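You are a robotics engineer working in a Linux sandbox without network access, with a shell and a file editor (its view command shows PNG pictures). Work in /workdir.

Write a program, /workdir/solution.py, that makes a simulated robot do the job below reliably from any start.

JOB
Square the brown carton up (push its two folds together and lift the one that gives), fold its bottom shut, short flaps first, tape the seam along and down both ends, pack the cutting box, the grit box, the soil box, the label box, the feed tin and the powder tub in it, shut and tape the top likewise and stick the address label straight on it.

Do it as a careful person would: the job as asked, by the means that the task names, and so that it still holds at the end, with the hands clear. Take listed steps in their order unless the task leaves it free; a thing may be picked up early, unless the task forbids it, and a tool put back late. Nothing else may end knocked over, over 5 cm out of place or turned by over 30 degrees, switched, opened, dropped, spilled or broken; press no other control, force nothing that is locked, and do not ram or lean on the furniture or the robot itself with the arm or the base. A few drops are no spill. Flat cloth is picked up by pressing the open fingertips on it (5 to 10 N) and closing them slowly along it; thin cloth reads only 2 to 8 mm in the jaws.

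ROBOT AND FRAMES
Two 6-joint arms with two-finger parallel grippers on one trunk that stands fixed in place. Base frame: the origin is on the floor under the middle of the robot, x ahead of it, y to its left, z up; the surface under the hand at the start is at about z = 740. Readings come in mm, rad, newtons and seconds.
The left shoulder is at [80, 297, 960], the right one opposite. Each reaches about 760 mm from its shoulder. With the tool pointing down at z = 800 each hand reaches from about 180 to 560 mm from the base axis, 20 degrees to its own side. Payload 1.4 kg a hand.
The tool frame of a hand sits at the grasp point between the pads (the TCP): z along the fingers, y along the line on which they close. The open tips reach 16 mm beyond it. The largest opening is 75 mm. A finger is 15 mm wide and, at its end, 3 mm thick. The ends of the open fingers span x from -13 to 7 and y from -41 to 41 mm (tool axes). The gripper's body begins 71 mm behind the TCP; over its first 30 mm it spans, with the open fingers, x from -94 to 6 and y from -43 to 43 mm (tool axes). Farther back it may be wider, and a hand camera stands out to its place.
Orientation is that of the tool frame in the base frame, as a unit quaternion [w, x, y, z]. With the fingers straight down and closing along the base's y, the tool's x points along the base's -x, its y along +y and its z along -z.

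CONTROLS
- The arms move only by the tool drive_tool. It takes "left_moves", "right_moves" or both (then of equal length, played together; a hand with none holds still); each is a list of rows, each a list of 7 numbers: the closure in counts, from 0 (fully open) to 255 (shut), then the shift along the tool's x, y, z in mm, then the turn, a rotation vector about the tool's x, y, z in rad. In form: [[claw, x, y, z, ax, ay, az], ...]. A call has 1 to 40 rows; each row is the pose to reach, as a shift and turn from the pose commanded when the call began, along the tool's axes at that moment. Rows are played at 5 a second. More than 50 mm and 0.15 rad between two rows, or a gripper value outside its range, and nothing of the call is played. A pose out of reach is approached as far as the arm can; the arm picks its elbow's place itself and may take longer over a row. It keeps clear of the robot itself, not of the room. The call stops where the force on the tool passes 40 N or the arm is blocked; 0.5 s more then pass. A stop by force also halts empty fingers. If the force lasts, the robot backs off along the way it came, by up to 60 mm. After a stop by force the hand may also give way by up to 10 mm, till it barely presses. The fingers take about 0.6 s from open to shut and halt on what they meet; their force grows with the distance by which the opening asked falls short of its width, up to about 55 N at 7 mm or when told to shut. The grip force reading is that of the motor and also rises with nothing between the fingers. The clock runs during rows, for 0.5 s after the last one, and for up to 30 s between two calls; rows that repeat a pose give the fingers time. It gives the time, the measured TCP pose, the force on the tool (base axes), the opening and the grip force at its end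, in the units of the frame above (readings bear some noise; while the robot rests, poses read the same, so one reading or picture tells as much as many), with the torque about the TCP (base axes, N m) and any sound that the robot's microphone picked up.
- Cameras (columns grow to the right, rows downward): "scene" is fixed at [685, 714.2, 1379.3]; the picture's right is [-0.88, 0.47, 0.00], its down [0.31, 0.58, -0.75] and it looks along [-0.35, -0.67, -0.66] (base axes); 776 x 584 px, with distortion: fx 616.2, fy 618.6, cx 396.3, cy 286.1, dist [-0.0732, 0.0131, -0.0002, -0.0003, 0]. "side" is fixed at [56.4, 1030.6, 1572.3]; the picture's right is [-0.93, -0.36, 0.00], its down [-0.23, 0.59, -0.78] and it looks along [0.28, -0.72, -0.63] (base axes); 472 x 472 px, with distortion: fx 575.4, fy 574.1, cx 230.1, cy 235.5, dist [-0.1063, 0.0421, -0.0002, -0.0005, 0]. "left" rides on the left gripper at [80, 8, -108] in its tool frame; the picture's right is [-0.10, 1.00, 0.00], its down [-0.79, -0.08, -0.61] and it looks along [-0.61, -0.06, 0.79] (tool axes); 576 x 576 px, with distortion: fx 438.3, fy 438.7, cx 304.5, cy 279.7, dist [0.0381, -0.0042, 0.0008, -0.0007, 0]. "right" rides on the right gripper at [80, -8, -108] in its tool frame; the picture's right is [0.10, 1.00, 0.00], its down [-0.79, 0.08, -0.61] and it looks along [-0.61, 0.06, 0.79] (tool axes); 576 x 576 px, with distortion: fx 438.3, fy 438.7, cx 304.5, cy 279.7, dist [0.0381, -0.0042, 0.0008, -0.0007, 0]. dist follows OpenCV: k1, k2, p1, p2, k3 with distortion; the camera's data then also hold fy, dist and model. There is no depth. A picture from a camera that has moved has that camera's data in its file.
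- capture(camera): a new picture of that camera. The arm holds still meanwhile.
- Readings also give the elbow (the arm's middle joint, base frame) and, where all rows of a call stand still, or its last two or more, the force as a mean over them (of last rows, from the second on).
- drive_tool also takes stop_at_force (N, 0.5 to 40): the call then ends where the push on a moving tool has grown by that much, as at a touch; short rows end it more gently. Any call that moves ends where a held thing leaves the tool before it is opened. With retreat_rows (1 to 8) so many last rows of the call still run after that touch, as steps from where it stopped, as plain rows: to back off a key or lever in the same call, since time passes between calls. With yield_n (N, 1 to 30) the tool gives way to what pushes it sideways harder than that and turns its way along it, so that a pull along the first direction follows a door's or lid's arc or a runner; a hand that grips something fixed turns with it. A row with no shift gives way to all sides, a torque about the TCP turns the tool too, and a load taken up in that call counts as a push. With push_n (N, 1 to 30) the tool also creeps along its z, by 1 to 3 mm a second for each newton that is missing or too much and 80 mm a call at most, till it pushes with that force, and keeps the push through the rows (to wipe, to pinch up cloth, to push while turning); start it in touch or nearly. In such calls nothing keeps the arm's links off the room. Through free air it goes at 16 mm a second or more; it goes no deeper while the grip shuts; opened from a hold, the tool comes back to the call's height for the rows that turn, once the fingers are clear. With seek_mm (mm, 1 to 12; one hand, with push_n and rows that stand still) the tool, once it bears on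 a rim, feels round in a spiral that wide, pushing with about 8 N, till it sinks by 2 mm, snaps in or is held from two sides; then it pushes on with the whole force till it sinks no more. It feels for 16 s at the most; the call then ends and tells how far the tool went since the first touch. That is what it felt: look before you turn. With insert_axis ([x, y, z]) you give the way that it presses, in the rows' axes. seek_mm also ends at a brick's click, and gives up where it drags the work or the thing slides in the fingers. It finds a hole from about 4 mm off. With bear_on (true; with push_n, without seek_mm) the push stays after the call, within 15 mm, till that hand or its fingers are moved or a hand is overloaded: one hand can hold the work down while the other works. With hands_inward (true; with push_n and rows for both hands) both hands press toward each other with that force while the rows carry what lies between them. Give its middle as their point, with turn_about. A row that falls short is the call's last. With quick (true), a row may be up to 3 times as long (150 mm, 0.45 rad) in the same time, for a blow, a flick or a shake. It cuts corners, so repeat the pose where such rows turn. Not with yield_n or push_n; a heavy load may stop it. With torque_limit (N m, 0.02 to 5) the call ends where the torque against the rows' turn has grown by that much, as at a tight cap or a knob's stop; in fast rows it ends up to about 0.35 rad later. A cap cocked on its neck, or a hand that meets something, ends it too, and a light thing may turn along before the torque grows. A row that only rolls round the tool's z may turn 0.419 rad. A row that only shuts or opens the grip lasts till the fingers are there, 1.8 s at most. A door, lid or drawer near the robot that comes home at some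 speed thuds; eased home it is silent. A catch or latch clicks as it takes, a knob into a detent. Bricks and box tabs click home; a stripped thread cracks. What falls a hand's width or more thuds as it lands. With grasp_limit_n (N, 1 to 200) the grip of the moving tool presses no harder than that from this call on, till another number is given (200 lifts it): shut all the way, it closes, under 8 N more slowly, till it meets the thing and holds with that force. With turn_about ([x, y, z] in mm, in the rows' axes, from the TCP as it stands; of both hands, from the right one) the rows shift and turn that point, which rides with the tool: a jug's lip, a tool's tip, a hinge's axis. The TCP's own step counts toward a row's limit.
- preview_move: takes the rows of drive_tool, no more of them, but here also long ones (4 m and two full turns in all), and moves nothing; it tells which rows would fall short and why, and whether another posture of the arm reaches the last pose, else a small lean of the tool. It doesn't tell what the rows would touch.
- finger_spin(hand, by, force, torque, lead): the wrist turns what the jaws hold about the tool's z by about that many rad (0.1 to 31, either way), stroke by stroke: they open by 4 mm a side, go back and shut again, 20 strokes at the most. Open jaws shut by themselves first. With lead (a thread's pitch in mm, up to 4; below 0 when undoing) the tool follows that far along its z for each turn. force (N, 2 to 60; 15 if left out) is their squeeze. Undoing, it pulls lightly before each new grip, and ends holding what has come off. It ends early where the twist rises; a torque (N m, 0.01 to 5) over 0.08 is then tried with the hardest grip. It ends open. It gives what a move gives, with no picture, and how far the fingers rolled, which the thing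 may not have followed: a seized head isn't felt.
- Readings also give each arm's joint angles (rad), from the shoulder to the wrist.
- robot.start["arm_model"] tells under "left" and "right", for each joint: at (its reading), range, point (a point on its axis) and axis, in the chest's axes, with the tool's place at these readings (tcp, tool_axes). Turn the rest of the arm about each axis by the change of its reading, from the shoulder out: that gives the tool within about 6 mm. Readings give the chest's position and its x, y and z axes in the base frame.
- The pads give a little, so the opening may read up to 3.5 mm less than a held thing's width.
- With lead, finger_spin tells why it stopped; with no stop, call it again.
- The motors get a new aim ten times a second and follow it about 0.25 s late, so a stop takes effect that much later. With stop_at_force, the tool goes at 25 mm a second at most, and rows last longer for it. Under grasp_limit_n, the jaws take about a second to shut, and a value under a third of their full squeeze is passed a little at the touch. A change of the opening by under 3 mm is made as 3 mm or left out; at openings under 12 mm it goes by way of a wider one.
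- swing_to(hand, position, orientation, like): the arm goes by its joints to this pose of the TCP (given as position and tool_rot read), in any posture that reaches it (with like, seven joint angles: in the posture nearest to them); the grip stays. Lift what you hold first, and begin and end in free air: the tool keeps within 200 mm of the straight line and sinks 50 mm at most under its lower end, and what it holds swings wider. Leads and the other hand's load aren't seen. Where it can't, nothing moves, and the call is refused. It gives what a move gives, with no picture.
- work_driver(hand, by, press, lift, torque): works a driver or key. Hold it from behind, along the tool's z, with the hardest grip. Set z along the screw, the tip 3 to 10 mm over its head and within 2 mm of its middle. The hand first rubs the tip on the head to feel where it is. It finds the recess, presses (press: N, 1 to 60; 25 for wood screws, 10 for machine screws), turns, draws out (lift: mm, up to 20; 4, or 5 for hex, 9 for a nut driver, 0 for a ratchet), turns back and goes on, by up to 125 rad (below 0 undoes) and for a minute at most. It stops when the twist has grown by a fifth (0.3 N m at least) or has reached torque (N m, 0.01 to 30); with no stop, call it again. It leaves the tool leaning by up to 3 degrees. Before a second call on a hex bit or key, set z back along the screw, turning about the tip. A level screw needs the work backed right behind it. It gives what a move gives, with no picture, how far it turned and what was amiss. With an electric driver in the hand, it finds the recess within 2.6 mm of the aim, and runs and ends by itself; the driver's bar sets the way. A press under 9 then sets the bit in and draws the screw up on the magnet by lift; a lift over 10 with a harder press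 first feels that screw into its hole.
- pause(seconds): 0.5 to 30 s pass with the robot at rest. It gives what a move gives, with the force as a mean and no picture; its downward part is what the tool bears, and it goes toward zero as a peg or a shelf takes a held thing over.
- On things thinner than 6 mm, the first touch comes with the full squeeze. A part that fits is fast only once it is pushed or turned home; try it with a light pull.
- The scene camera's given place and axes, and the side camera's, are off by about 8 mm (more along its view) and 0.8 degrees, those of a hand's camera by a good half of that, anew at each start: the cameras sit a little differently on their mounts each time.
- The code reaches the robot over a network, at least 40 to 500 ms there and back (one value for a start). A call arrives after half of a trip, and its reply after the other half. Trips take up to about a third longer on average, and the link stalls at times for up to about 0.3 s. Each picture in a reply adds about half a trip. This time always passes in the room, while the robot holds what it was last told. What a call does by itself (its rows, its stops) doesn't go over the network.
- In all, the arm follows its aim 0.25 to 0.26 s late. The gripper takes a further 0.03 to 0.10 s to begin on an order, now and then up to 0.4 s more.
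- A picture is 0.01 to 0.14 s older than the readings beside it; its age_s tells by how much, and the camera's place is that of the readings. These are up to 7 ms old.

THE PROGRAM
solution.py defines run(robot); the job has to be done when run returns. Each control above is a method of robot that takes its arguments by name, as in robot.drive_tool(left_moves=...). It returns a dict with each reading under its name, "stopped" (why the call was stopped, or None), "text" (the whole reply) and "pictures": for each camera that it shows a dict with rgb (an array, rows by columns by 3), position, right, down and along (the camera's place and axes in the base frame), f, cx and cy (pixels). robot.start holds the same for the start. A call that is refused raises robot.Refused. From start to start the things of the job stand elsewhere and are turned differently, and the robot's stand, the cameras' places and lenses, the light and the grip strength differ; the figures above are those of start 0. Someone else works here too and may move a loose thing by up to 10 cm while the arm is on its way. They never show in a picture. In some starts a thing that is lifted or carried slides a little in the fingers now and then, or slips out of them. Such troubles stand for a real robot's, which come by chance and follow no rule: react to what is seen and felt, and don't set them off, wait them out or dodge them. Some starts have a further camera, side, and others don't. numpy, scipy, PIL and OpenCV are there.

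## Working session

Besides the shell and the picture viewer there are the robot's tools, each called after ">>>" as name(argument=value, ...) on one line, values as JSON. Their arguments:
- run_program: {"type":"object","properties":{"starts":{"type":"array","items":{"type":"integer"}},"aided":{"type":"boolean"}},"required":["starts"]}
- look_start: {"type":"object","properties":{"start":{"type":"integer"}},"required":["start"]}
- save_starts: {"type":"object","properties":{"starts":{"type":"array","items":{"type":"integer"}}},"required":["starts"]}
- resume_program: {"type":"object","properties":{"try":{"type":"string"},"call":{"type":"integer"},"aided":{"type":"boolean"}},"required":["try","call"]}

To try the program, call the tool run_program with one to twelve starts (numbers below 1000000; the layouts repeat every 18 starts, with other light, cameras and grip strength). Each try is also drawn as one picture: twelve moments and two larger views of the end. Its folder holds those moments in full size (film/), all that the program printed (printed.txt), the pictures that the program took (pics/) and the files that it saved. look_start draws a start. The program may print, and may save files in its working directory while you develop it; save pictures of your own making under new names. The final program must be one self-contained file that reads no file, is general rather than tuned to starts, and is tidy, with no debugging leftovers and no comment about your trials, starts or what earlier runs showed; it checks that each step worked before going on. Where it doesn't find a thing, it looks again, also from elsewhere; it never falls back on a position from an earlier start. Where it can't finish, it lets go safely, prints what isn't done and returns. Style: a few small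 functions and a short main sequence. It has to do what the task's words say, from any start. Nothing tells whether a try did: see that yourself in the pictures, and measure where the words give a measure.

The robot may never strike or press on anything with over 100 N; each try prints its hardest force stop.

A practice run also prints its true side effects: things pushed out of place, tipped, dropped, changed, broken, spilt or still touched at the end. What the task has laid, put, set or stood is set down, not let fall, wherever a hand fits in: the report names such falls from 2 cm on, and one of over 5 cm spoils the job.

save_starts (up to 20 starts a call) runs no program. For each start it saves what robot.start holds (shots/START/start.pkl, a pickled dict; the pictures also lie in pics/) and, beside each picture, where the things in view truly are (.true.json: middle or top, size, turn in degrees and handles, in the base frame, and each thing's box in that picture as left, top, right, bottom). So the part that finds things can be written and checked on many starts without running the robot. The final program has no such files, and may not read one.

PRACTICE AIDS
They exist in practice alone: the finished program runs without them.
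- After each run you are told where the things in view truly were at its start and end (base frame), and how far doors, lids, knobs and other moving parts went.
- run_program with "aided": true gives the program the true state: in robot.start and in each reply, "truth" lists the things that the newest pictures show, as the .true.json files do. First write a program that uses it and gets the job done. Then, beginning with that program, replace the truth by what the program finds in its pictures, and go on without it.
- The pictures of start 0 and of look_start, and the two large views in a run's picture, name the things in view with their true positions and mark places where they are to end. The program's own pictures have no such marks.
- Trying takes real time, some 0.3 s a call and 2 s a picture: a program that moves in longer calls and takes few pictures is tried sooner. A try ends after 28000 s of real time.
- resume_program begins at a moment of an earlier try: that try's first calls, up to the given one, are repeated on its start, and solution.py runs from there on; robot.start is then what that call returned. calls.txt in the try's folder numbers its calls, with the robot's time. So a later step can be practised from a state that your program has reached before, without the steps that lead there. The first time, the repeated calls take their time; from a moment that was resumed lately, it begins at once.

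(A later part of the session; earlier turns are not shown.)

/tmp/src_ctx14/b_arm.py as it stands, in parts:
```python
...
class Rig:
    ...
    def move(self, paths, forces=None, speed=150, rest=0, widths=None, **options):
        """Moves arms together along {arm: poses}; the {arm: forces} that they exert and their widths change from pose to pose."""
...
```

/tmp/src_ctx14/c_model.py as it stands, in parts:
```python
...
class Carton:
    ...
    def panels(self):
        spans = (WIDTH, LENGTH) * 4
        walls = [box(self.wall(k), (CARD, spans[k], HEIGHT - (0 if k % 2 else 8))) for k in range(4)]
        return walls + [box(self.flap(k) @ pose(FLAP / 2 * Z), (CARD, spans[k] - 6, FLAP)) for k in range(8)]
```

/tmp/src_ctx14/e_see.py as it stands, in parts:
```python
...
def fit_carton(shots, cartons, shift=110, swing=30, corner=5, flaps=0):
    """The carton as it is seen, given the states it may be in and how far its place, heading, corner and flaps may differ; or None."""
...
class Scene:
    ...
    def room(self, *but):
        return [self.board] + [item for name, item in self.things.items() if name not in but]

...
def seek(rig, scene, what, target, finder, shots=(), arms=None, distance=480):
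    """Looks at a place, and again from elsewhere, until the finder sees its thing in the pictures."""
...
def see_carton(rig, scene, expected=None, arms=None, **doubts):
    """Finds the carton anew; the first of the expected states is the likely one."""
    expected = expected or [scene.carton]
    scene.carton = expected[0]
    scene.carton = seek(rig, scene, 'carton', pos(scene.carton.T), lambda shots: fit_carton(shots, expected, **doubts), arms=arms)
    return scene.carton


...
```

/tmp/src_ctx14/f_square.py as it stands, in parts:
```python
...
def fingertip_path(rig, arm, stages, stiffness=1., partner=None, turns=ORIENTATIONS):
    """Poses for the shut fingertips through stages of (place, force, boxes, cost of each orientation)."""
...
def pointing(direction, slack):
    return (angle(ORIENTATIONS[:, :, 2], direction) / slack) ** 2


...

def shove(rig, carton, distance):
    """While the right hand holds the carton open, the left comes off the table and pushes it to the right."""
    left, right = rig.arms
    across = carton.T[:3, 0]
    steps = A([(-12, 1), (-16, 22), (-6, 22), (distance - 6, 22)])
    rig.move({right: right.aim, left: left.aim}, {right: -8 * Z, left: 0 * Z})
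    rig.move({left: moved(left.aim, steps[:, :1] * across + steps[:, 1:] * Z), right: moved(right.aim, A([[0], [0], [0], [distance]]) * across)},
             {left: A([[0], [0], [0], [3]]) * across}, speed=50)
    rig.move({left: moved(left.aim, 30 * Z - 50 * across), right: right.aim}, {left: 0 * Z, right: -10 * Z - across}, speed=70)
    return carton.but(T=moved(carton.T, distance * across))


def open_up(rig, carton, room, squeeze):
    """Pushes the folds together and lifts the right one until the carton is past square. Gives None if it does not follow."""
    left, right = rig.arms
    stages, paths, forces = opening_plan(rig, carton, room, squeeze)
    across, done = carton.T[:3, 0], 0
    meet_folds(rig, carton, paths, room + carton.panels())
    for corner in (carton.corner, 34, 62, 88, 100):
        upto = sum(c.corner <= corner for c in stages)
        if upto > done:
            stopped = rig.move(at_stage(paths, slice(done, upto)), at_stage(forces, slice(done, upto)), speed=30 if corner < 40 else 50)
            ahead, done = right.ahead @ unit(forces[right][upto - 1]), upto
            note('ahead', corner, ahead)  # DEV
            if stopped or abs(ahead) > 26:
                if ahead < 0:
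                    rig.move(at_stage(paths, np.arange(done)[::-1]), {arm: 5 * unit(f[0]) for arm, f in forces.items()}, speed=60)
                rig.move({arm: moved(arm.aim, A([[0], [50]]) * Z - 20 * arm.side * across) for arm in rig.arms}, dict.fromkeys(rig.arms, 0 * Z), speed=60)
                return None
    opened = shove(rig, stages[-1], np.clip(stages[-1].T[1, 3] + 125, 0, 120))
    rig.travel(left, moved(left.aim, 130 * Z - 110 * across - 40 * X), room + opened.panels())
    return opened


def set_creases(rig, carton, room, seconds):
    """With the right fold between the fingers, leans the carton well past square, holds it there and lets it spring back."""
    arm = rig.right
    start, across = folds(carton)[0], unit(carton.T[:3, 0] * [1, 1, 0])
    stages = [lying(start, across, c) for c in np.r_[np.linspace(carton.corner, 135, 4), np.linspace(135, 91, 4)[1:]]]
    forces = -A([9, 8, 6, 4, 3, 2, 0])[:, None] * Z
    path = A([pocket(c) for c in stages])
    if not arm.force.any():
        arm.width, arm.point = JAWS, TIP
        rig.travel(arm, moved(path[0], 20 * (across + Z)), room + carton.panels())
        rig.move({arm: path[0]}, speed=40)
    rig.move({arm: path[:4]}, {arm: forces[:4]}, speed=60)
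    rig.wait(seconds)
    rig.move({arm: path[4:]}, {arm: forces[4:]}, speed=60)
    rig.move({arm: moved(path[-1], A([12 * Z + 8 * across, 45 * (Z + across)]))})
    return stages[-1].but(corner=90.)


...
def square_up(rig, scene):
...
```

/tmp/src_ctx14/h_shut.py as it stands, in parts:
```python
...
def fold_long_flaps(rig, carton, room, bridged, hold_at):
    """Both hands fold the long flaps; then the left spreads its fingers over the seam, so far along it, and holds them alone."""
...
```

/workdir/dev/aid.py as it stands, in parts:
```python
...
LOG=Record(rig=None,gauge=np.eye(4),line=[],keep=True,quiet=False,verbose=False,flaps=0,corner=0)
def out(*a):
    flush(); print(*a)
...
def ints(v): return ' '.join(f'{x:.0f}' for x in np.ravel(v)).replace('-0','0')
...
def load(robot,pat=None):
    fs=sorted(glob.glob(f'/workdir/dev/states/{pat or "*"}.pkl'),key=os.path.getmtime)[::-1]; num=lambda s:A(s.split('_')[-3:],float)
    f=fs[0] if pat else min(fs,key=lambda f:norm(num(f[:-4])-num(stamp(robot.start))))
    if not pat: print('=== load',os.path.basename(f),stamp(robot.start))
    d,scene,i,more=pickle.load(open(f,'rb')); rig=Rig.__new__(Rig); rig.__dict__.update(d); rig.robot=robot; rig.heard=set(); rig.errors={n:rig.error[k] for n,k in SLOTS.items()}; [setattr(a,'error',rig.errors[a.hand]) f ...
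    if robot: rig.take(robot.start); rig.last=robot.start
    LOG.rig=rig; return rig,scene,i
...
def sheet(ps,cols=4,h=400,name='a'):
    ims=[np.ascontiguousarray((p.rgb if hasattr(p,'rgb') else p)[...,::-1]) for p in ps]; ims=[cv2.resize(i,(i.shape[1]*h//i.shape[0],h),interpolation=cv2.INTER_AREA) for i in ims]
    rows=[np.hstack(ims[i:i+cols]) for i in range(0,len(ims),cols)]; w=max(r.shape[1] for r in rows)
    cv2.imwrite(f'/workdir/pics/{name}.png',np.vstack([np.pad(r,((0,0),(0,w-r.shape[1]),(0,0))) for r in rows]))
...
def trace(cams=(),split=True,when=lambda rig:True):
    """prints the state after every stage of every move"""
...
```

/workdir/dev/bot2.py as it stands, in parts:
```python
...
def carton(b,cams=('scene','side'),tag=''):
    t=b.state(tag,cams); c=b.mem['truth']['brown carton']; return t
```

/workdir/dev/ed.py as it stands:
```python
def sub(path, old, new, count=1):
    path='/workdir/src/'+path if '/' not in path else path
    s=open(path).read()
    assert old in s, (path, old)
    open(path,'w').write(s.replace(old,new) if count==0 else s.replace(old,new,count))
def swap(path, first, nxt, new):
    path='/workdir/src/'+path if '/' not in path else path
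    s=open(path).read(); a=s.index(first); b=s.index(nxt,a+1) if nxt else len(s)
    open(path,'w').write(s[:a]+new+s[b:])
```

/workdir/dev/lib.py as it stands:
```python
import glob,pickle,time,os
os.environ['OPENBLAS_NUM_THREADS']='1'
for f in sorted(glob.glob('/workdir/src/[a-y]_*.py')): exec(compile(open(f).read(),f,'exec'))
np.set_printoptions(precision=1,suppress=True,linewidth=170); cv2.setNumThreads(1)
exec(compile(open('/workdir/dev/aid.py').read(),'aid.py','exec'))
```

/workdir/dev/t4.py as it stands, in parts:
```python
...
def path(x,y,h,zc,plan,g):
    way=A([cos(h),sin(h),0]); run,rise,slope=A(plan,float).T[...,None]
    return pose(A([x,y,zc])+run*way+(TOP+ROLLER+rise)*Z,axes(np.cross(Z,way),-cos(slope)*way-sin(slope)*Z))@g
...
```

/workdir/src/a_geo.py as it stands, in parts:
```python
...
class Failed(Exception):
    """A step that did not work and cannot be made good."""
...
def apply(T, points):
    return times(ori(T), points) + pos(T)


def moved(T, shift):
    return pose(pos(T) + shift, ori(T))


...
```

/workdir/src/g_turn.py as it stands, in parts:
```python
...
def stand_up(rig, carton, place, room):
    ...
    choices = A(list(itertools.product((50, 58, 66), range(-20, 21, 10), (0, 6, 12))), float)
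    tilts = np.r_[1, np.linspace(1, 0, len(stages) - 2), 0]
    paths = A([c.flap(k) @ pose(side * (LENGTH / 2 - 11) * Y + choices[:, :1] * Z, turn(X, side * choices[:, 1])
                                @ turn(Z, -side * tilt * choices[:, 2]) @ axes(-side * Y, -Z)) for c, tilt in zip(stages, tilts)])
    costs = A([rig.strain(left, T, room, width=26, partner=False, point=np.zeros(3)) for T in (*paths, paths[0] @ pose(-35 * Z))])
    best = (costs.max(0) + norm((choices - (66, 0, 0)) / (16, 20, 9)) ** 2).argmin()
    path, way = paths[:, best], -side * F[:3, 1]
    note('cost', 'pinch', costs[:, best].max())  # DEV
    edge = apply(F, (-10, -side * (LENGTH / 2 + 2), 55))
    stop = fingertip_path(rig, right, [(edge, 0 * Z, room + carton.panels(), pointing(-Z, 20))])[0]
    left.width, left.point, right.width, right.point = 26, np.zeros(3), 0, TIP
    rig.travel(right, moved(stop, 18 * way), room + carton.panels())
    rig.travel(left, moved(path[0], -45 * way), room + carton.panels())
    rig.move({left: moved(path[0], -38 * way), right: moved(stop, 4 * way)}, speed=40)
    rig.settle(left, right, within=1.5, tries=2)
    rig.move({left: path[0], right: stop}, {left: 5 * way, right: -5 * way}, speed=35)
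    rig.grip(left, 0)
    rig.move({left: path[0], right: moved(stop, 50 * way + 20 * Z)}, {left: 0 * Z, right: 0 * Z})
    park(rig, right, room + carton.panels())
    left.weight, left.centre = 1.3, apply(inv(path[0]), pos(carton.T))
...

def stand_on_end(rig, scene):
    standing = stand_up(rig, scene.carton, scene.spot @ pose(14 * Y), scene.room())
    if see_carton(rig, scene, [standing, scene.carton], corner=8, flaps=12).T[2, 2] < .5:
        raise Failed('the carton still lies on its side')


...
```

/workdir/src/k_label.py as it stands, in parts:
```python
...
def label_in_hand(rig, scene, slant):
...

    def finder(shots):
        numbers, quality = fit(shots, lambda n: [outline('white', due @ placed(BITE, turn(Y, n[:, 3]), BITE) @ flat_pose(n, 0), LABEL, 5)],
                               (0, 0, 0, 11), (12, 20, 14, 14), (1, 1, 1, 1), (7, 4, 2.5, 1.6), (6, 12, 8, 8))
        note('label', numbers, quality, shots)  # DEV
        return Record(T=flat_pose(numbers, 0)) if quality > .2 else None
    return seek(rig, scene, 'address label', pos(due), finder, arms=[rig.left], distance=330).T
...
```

>>> resume_program(try="129_start0", call=120, aided=true)

```text
start 0: the program ran to its end; ended at 234 s after 28 calls; force stops 0; side effects: none; picture: runs/132_start0/film.png
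truly, at the start (base frame, mm): brown carton middle [429.0, 21.0, 742.0], turned -90.0 degrees; cutting box middle [272.0, 385.0, 760.0], turned 95.0 degrees; brown carton inside top [384.0, 21.0, 828.0], turned -90.0 degrees; grit box middle [316.0, 240.0, 759.0], turned 174.0 degrees; soil box middle [412.0, 363.0, 760.0], turned -18.0 degrees; label box middle [443.0, 209.0, 752.0], turned 26.0 degrees; feed tin middle [526.0, 367.0, 759.0], turned 14.0 degrees; powder tub middle [561.0, 184.0, 760.0], turned 93.0 degrees; address label middle [611.0, -191.0, 815.0], turned -98.0 degrees; brown carton front bottom flap middle [335.0, 22.0, 742.0], turned to 0.0 degrees (shut 90.0, open 0.0); brown carton left bottom flap middle [339.0, 57.0, 749.0], turned to 0.0 degrees (shut 90.0, open 0.0); brown carton back bottom flap middle [334.0, -148.0, 752.0], turned to 0.0 degrees (shut 90.0, open 0.0); brown carton left wall middle [429.0, 56.0, 749.0], turned to 2.0 degrees (shut 90.0, open 0.0); brown carton back wall middle [428.0, -149.0, 752.0], turned to 178.0 degrees (shut 90.0, open 0.0); brown carton left top flap middle [519.0, 56.0, 749.0], turned to 0.0 degrees (shut 90.0, open 0.0); brown carton front top flap middle [523.0, 21.0, 742.0], turned to 0.0 degrees (shut 90.0, open 0.0)
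truly, at the end (base frame, mm): brown carton middle [384.0, -141.0, 742.0], turned -91.0 degrees; cutting box middle [272.0, 385.0, 760.0], turned 95.0 degrees; grit box middle [316.0, 240.0, 759.0], turned 174.0 degrees; soil box middle [412.0, 363.0, 760.0], turned -18.0 degrees; label box middle [443.0, 209.0, 752.0], turned 26.0 degrees; feed tin middle [526.0, 367.0, 759.0], turned 14.0 degrees; powder tub middle [561.0, 184.0, 760.0], turned 93.0 degrees; address label middle [611.0, -191.0, 815.0], turned -98.0 degrees; brown carton right bottom flap middle [293.0, -265.0, 828.0], turned to 0.0 degrees (shut 90.0, open 0.0); brown carton right wall middle [383.0, -266.0, 829.0], turned to 88.2 degrees (shut 90.0, open 0.0); brown carton back bottom flap middle [290.0, -145.0, 915.0], turned to 0.0 degrees (shut 90.0, open 0.0); brown carton back wall middle [384.0, -147.0, 915.0], turned to 91.8 degrees (shut 90.0, open 0.0); brown carton right top flap middle [472.0, -267.0, 828.0], turned to -0.0 degrees (shut 90.0, open 0.0); brown carton front bottom flap middle [290.0, -140.0, 742.0], turned to 0.3 degrees (shut 90.0, open 0.0); brown carton back top flap middle [478.0, -148.0, 915.0], turned to 0.0 degrees (shut 90.0, open 0.0); green tape gun middle [397.0, -501.0, 769.0], turned 24.0 degrees
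truly, parts that move: brown carton front bottom flap turns from 90 (shut) to 0 (open) degrees: 0 at the start, 0 to 0.3 on the way, 0.3 at the end; brown carton left bottom flap turns from 90 (shut) to 0 (open) degrees: 0 at the start, 0 to 0 on the way, 0 at the end; brown carton back bottom flap turns from 90 (shut) to 0 (open) degrees: 0 at the start, 0 to 0 on the way, 0 at the end; brown carton left wall turns from 90 (shut) to 0 (open) degrees: 2 at the start, 2 to 88.2 on the way, 88.2 at the end; brown carton back wall turns from 90 (shut) to 0 (open) degrees: 178 at the start, 91.8 to 178 on the way, 91.8 at the end; brown carton left top flap turns from 90 (shut) to 0 (open) degrees: 0 at the start, 0 to 0 on the way, 0 at the end; brown carton front top flap turns from 90 (shut) to 0 (open) degrees: 0 at the start, 0 to 0 on the way, 0 at the end; brown carton right bottom flap turns from 90 (shut) to 0 (open) degrees: 0 at the start, 0 to 0 on the way, 0 at the end
```

```bash
cd /workdir; cat dev/log*.txt | cut -c1-330
```

```text
=== load 00-6850_2_120_217.90_268.9_230.5.pkl 217.90_269.0_230.5
seen 389 -145 828 87.67799688630438
21 ['238 -258 1091', '245 -253 1076', '252 -251 1059', '260 -251 1042', '266 -253 1023', '273 -256 1004', '278 -261 985', '282 -267 965', '285 -274 945', '286 -282 925', '285 -290 905'] [(10, 44, -52), (-5, 24, -58), (0, 5, -71)]
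9 t220 386 -144 828 k88.2 f0 0 0 0 [123] r 265 -255 1021 e-1 -2 -2 r1 F-2 1 2 w0
13 t221 386 -144 828 k88.2 f0 0 0 0 [126] r 276 -256 982 e-2 4 -3 r1 F-1 2 2 w0
15 t222 386 -144 828 k88.2 f0 0 0 0 [129] r 280 -266 963 e-2 1 -2 r1 F0 1 2 w0
17 t223 386 -144 828 k88.2 f0 0 0 0 [132] r 283 -274 943 e-2 0 -2 r0 F1 1 2 w0
19 t224 386 -144 828 k88.2 f0 0 0 0 [135] r 284 -282 922 e-2 0 -3 r1 F0 0 1 w0
21 t225 386 -144 828 k88.2 f0 0 0 0 [138] r 283 -291 902 e-2 -1 -3 r0 F-2 1 1 w0
w t230 386 -144 828 k88.2 f0 0 0 0 [143] r 283 -292 902 e-2 -1 -3 r0 F0 0 0 w0
w t234 386 -144 828 k88.2 f0 0 0 0 [146] r 283 -292 902 e-2 -2 -4 r0 F0 1 1 w0
```

```bash
cd /workdir; cat > dev/exp.py <<'E'
from lib import *
import lib
def run(robot):
    rig,scene,i=load(robot); on=[0]; _s=lib.shove
    def shove(*a): on[0]=1; return _s(*a)
    lib.shove=shove
    def stop(*a,**k): raise Failed('x')
    lib.see_lying=stop
    trace((),when=lambda r:on[0])
    try: STEPS[i](rig,scene)
    except Failed: pass
E
rm -f dev/log* pics/a.png
```

```text
(no output)
```

>>> resume_program(try="129_start1", call=104, aided=true)

```text
start 1: the program ran to its end; ended at 278 s after 73 calls; force stops 0; side effects: none; picture: runs/133_start1/film.png
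truly, at the start (base frame, mm): brown carton middle [340.0, 21.0, 742.0], turned -86.0 degrees; cutting box middle [280.0, 230.0, 760.0], turned -137.0 degrees; brown carton inside top [295.0, 18.0, 828.0], turned -86.0 degrees; grit box middle [399.0, 218.0, 759.0], turned 176.0 degrees; soil box middle [258.0, 367.0, 760.0], turned 91.0 degrees; label box middle [406.0, 402.0, 752.0], turned 10.0 degrees; feed tin middle [525.0, 59.0, 759.0], turned 119.0 degrees; powder tub middle [551.0, -21.0, 760.0], turned -118.0 degrees; address label middle [698.0, -201.0, 815.0], turned -100.0 degrees; brown carton front bottom flap middle [246.0, 15.0, 742.0], turned to 0.0 degrees (shut 90.0, open 0.0); brown carton left bottom flap middle [248.0, 50.0, 749.0], turned to 0.0 degrees (shut 90.0, open 0.0); brown carton left wall middle [337.0, 56.0, 749.0], turned to 2.0 degrees (shut 90.0, open 0.0); brown carton back bottom flap middle [257.0, -155.0, 752.0], turned to 0.0 degrees (shut 90.0, open 0.0); brown carton back wall middle [350.0, -149.0, 752.0], turned to 178.0 degrees (shut 90.0, open 0.0); brown carton right bottom flap middle [263.0, -190.0, 745.0], turned to -0.0 degrees (shut 90.0, open 0.0); brown carton right wall middle [353.0, -184.0, 745.0], turned to 2.0 degrees (shut 90.0, open 0.0)
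truly, at the end (base frame, mm): brown carton middle [367.0, -139.0, 742.0], turned -78.0 degrees; cutting box middle [280.0, 230.0, 760.0], turned -137.0 degrees; grit box middle [399.0, 218.0, 759.0], turned 176.0 degrees; soil box middle [258.0, 367.0, 760.0], turned 91.0 degrees; label box middle [406.0, 402.0, 752.0], turned 10.0 degrees; feed tin middle [564.0, 62.0, 759.0], turned 119.0 degrees; powder tub middle [544.0, 142.0, 760.0], turned -78.0 degrees; address label middle [698.0, -201.0, 815.0], turned -100.0 degrees; brown carton right wall middle [393.0, -259.0, 829.0], turned to 89.1 degrees (shut 90.0, open 0.0); brown carton back wall middle [367.0, -141.0, 915.0], turned to 90.9 degrees (shut 90.0, open 0.0); brown carton right bottom flap middle [305.0, -278.0, 828.0], turned to 0.0 degrees (shut 90.0, open 0.0); brown carton back bottom flap middle [276.0, -161.0, 915.0], turned to 0.1 degrees (shut 90.0, open 0.0); brown carton right top flap middle [481.0, -240.0, 828.0], turned to -0.0 degrees (shut 90.0, open 0.0); brown carton back top flap middle [459.0, -121.0, 915.0], turned to 0.1 degrees (shut 90.0, open 0.0); brown carton left wall middle [341.0, -21.0, 829.0], turned to 89.1 degrees (shut 90.0, open 0.0); brown carton left top flap middle [429.0, -2.0, 829.0], turned to 0.0 degrees (shut 90.0, open 0.0)
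truly, parts that move: brown carton front bottom flap turns from 90 (shut) to 0 (open) degrees: 0 at the start, 0 to 0.1 on the way, 0.1 at the end; brown carton left bottom flap turns from 90 (shut) to 0 (open) degrees: 0 at the start, 0 to 0 on the way, 0 at the end; brown carton left wall turns from 90 (shut) to 0 (open) degrees: 2 at the start, 2 to 113 on the way, 89.1 at the end; brown carton back bottom flap turns from 90 (shut) to 0 (open) degrees: 0 at the start, 0 to 0.1 on the way, 0.1 at the end; brown carton back wall turns from 90 (shut) to 0 (open) degrees: 178 at the start, 45 to 178 on the way, 90.9 at the end; brown carton right bottom flap turns from 90 (shut) to 0 (open) degrees: -0 at the start, -0 to -0 on the way, 0 at the end; brown carton right wall turns from 90 (shut) to 0 (open) degrees: 2 at the start, 2 to 135 on the way, 89.1 at the end; brown carton back top flap turns from 90 (shut) to 0 (open) degrees: 0 at the start, 0 to 0.1 on the way, 0.1 at the end
```

```bash
cd /workdir; cat dev/log*.txt | cut -c1-330
```

```text
=== load 01-5940_1_104_185.40_559.0_246.5.pkl 185.40_558.7_246.4
    c110
  c119 at 366 -130 h95 k2 | guess 4 -5 -1 r5 | seen 0 -1 -1 r0 k0 q82/4
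    [ahead 2 3] [ahead 34 1] [ahead 62 6] [ahead 88 0] [ahead 100 -1]
347 -27 830 h98 k100 [133] r 359 -114 906 e-6 -1 0 r1 F-3 -2 8 w58 | l 351 81 745 e1 2 1 r1 F0 1 2 w0
344 -24 830 h99 k99 [136] l 346 88 745 e-3 -3 0 r1 F1 -3 1 w0 | r 359 -113 906 e-6 0 1 r2 F-2 0 7 w58
341 -19 837 h101 k101 [139] l 339 95 759 e-9 0 -7 r2 F2 -4 -6 w0 | r 358 -109 908 e-6 4 3 r2 F-2 -2 9 w58
342 -19 834 h101 k99 [142] l 339 93 754 e-10 8 -12 r3 F-2 3 -1 w0 | r 359 -110 908 e-6 4 3 r2 F-2 -1 8 w58
354 -117 834 h102 k100 [145] l 348 -5 754 e-9 9 -12 r3 F-3 5 1 w0 | r 373 -208 907 e0 3 2 r1 F0 0 7 w58
350 -101 828 h104 k84 [148] l 349 38 792 e-4 2 -4 r1 F1 -1 -1 w0 | r 374 -207 905 e2 5 0 r2 F-5 -1 7 w58
350 -101 828 h104 k83 [152] r 374 -208 905 e2 3 2 r2 F2 -1 12 w58
346 -85 828 h104 k94 [155] r 366 -178 904 e-4 6 12 r3 F2 -2 14 w59
341 -62 823 h104 k110 [158] r 359 -143 894 e-10 16 17 r5 F-2 1 11 w58
348 -70 804 h102 k135 [161] r 360 -132 859 e-7 8 4 r2 F-2 1 4 w58
351 -90 812 h102 k126 [165] r 367 -164 875 e-2 0 -6 r1 F0 2 -1 w58
355 -106 822 h102 k113 [168] r 372 -198 895 e1 0 -4 r0 F0 0 -2 w58
359 -127 828 h102 k98 [171] r 374 -232 906 e0 1 1 r0 F-2 1 0 w58
362 -139 828 h102 k90 [174] r 374 -240 917 e-1 2 0 r1 F-1 0 -1 w58
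362 -140 828 h102 k89 [177] r 377 -279 951 e-1 0 1 r0 F-5 2 -2 w58
```

```bash
cd /workdir; cat > /tmp/e.py <<'E'
import sys; sys.path.insert(0,'/workdir/dev')
from ed import *
swap('f_square.py','def shove','def open_up','''def shove(rig, carton, distance):
    """While the right hand pins the carton open, the left comes off the table and pushes it to the right."""
    left, right = rig.arms
    across = carton.T[:3, 0]
    pin, start = -16 * Z - across, left.aim
    rig.move({right: [right.aim] * 2, left: start}, {right: pin, left: [left.force, 0 * Z]})
    rig.move({left: moved(start, A([[-12], [-16], [-6]]) * across + A([[1], [22], [22]]) * Z)}, speed=50)
    rig.move({left: moved(start, A([[-6], [distance - 6]]) * across + 22 * Z), right: moved(right.aim, A([[0], [distance]]) * across)},
             {left: 3 * across, right: -8 * Z}, speed=50)
    rig.move({left: [left.aim, moved(left.aim, 30 * Z - 50 * across)], right: right.aim}, {left: [left.force, 0 * Z], right: pin}, speed=70)
    return carton.but(T=moved(carton.T, distance * across))


''')
sub('f_square.py','A([9, 8, 6, 4, 3, 2, 0])','A([15, 11, 7, 4, 3, 2, 0])')
sub('g_turn.py','''    edge = apply(F, (-10, -side * (LENGTH / 2 + 2), 55))
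    stop = fingertip_path(rig, right, [(edge, 0 * Z, room + carton.panels(), pointing(-Z, 20))])[0]
''','''    edge, bulge = apply(F, (-12, -side * (LENGTH / 2 + 2), 55)), (-way @ ORIENTATIONS @ SHANK.T).max(1)
    stop = fingertip_path(rig, right, [(edge, -5 * way, room + carton.panels(), pointing(-Z, 20) + (np.maximum(0, bulge - 8) / 2) ** 2)])[0]
''')
sub('g_turn.py','moved(stop, 18 * way)','moved(stop, 35 * way)')
sub('g_turn.py','''def stand_on_end(rig, scene):
''','''def stand_on_end(rig, scene):
    if scene.carton.corner < 84:
        square_up(rig, scene)
''')
sub('e_see.py','''    scene.carton = seek(rig, scene, 'carton', pos(scene.carton.T), lambda shots: fit_carton(shots, expected, **doubts), arms=arms)
''','''
    def finder(shots):
        return fit_carton(shots, expected, **doubts) or fit_carton(shots, expected, **{**doubts, 'shift': 230, 'swing': 60})
    scene.carton = seek(rig, scene, 'carton', pos(scene.carton.T), finder, arms=arms)
''')
E
python3 /tmp/e.py; cat > dev/exp.py <<'E'
from lib import *
import lib
def run(robot):
    rig,scene,i=load(robot); c=scene.carton; out(ints(pos(c.T)),ints(c.flaps)); LOG.verbose=True
    trace(('side' if 'side' in rig.fixed else 'scene',))
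    fold_long_flaps(rig, scene.carton, scene.room(), True, 65)
    sheet([s.rgb[60:330,100:370] for s in rig.shots[:12]],4,400)
E
rm -f dev/log* pics/a.png
```

```text
(no output)
```

>>> resume_program(try="129_start6", call=496, aided=true)

```text
start 6: the program ran to its end; ended at 966 s after 86 calls; force stops 0; side effects: pk carton left top is still touched; pk carton back top is still touched; pk carton right top is still touched; picture: runs/134_start6/film.png
truly, at the start (base frame, mm): brown carton middle [325.0, 15.0, 742.0], turned -90.0 degrees; cutting box middle [208.0, 409.0, 760.0], turned 83.0 degrees; brown carton inside top [280.0, 15.0, 828.0], turned -90.0 degrees; grit box middle [230.0, 225.0, 759.0], turned 0.0 degrees; soil box middle [389.0, 348.0, 760.0], turned 179.0 degrees; label box middle [424.0, 193.0, 752.0], turned 152.0 degrees; feed tin middle [524.0, 159.0, 759.0], turned 12.0 degrees; powder tub middle [535.0, 385.0, 760.0], turned 158.0 degrees; address label middle [550.0, -210.0, 815.0], turned -90.0 degrees; brown carton left bottom flap middle [235.0, 50.0, 749.0], turned to 0.0 degrees (shut 90.0, open 0.0); brown carton left wall middle [325.0, 50.0, 749.0], turned to 2.0 degrees (shut 90.0, open 0.0); brown carton front bottom flap middle [231.0, 15.0, 742.0], turned to 0.0 degrees (shut 90.0, open 0.0); brown carton left top flap middle [415.0, 50.0, 749.0], turned to 0.0 degrees (shut 90.0, open 0.0); brown carton front top flap middle [419.0, 15.0, 742.0], turned to 0.0 degrees (shut 90.0, open 0.0); brown carton back bottom flap middle [231.0, -155.0, 752.0], turned to 0.0 degrees (shut 90.0, open 0.0); brown carton back wall middle [325.0, -155.0, 752.0], turned to 178.0 degrees (shut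 90.0, open 0.0)
truly, at the end (base frame, mm): brown carton middle [408.0, 126.0, 793.0], turned -26.0 degrees; brown carton inside top [370.0, 48.0, 748.0], turned -26.0 degrees; grit box middle [368.0, 106.0, 766.0], turned 156.0 degrees; soil box middle [410.0, -20.0, 767.0], turned 154.0 degrees; label box middle [347.0, 57.0, 758.0], turned 162.0 degrees; feed tin middle [438.0, 72.0, 766.0], turned 6.0 degrees; powder tub middle [460.0, 23.0, 767.0], turned 69.0 degrees; address label middle [550.0, -210.0, 815.0], turned -90.0 degrees; brown carton back top flap middle [326.0, -32.0, 886.0], turned to -6.5 degrees (shut 90.0, open 0.0); brown carton left top flap middle [293.0, 84.0, 858.0], turned to 64.6 degrees (shut 90.0, open 0.0); brown carton right top flap middle [442.0, 15.0, 854.0], turned to 69.9 degrees (shut 90.0, open 0.0); brown carton back wall middle [328.0, -28.0, 792.0], turned to 88.4 degrees (shut 90.0, open 0.0); brown carton front top flap middle [408.0, 127.0, 886.0], turned to -0.6 degrees (shut 90.0, open 0.0); brown carton front bottom flap middle [389.0, 88.0, 742.0], turned to 89.9 degrees (shut 90.0, open 0.0); brown carton left bottom flap middle [297.0, 83.0, 746.0], turned to 89.7 degrees (shut 90.0, open 0.0); brown carton left wall middle [258.0, 102.0, 792.0], turned to 91.5 degrees (shut 90.0, open 0.0)
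truly, parts that move: brown carton left bottom flap turns from 90 (shut) to 0 (open) degrees: 0 at the start, 0 to 153.7 on the way, 89.7 at the end; brown carton left wall turns from 90 (shut) to 0 (open) degrees: 2 at the start, 2 to 100.2 on the way, 91.5 at the end; brown carton front bottom flap turns from 90 (shut) to 0 (open) degrees: 0 at the start, -3.7 to 90.3 on the way, 89.9 at the end; brown carton left top flap turns from 90 (shut) to 0 (open) degrees: 0 at the start, -4.7 to 112.7 on the way, 64.6 at the end; brown carton front top flap turns from 90 (shut) to 0 (open) degrees: 0 at the start, -0.6 to 1.5 on the way, -0.6 at the end; brown carton back bottom flap turns from 90 (shut) to 0 (open) degrees: 0 at the start, -1.5 to 90.3 on the way, 89.9 at the end; brown carton back wall turns from 90 (shut) to 0 (open) degrees: 178 at the start, 45 to 178 on the way, 88.4 at the end; brown carton right bottom flap turns from 90 (shut) to 0 (open) degrees: -0 at the start, -0 to 154.5 on the way, 89.7 at the end
```

```bash
cd /workdir; cat dev/log*.txt | cut -c1-330
```

```text
=== load 06-665_8_496_913.20_253.9_259.2.pkl 913.20_253.6_259.1
406 -12 795 93 88 93 88 72 2 60 1
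    tip:3 tip:9 tip:4
406 -12 792 h142 k92 f[72 0 66 0] [501] r 307 -75 908 e-3 0 -2 r1 F-2 -1 2 w0
406 -12 792 h142 k92 f[98 0 85 0] [507] l 487 -33 839 e-2 0 2 r1 F0 1 5 w0
406 -12 792 h142 k92 f[98 2 85 0] [511] r 323 -59 915 e2 0 0 r1 F-3 -4 1 w0
411 -4 792 h140 k92 f[98 9 86 0] [515] r 330 -41 904 e-5 -2 -8 r2 F-6 -6 2 w0
420 12 792 h136 k92 f[99 12 86 0] [519] r 337 -24 879 e-15 -5 -16 r5 F-8 -6 3 w0
433 23 793 h136 k92 f[72 4 82 0] [523] l 489 -31 944 e0 3 -3 r1 F-1 1 -2 w0
433 23 793 h136 k92 f[72 4 81 1] [528] l 458 92 920 e4 -2 11 r2 F3 0 2 w0
433 23 793 h136 k92 f[72 4 81 -1] [534] l 429 76 906 e-12 -2 -6 r3 F4 0 1 w0
433 23 793 h136 k92 f[72 4 81 -1] [538] l 399 51 898 e-27 -8 -10 r6 F4 1 0 w0
433 24 793 h136 k92 f[72 4 81 -1] [542] l 382 27 884 e-30 -3 -16 r6 F-4 2 0 w0
443 36 793 h136 k92 f[72 4 81 -1] [546] l 382 23 860 e-21 5 -16 r5 F-5 3 0 w0 | r 366 -15 858 e-4 -6 -19 r5 F-6 -4 4 w0
443 36 793 h136 k92 f[72 0 88 -1] [550] l 392 28 846 e-8 12 -3 r3 F-3 6 7 w0 | r 357 -25 820 e-15 -17 -32 r8 F1 -2 0 w0
443 36 793 h136 k92 f[72 -1 89 -1] [554] l 392 28 846 e-8 12 -4 r3 F-1 5 9 w0 | r 357 -25 820 e-15 -17 -32 r8 F0 -3 0 w0
441 35 793 h143 k92 f[72 -3 79 -1] [558] l 401 22 840 e1 6 -10 r2 F1 2 5 w0 | r 432 -73 827 e-2 -16 -26 r6 F-3 1 2 w0
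441 35 793 h143 k92 f[72 -3 79 -1] [562] l 401 22 840 e1 6 -10 r2 F0 2 7 w0 | r 421 -76 810 e-13 -19 -42 r9 F1 0 2 w0
441 35 793 h143 k92 f[72 -3 78 -1] [566] l 401 22 841 e1 6 -9 r2 F2 0 0 w0
360 52 793 h154 k92 f[69 -6 64 -1] [570] l 350 29 847 e-6 7 -3 r3 F4 2 5 w68
360 52 793 h154 k92 f[70 -6 64 -1] [574] l 351 29 845 e-5 7 -5 r3 F1 3 15 w67
360 52 793 h154 k92 f[70 -6 64 -1] [578] r 420 -75 824 e-15 -18 -28 r8 F-4 -7 -3 w0
360 52 793 h154 k92 f[70 -6 65 -1] [582] r 426 -89 900 e0 1 -2 r1 F-3 0 -1 w0
```

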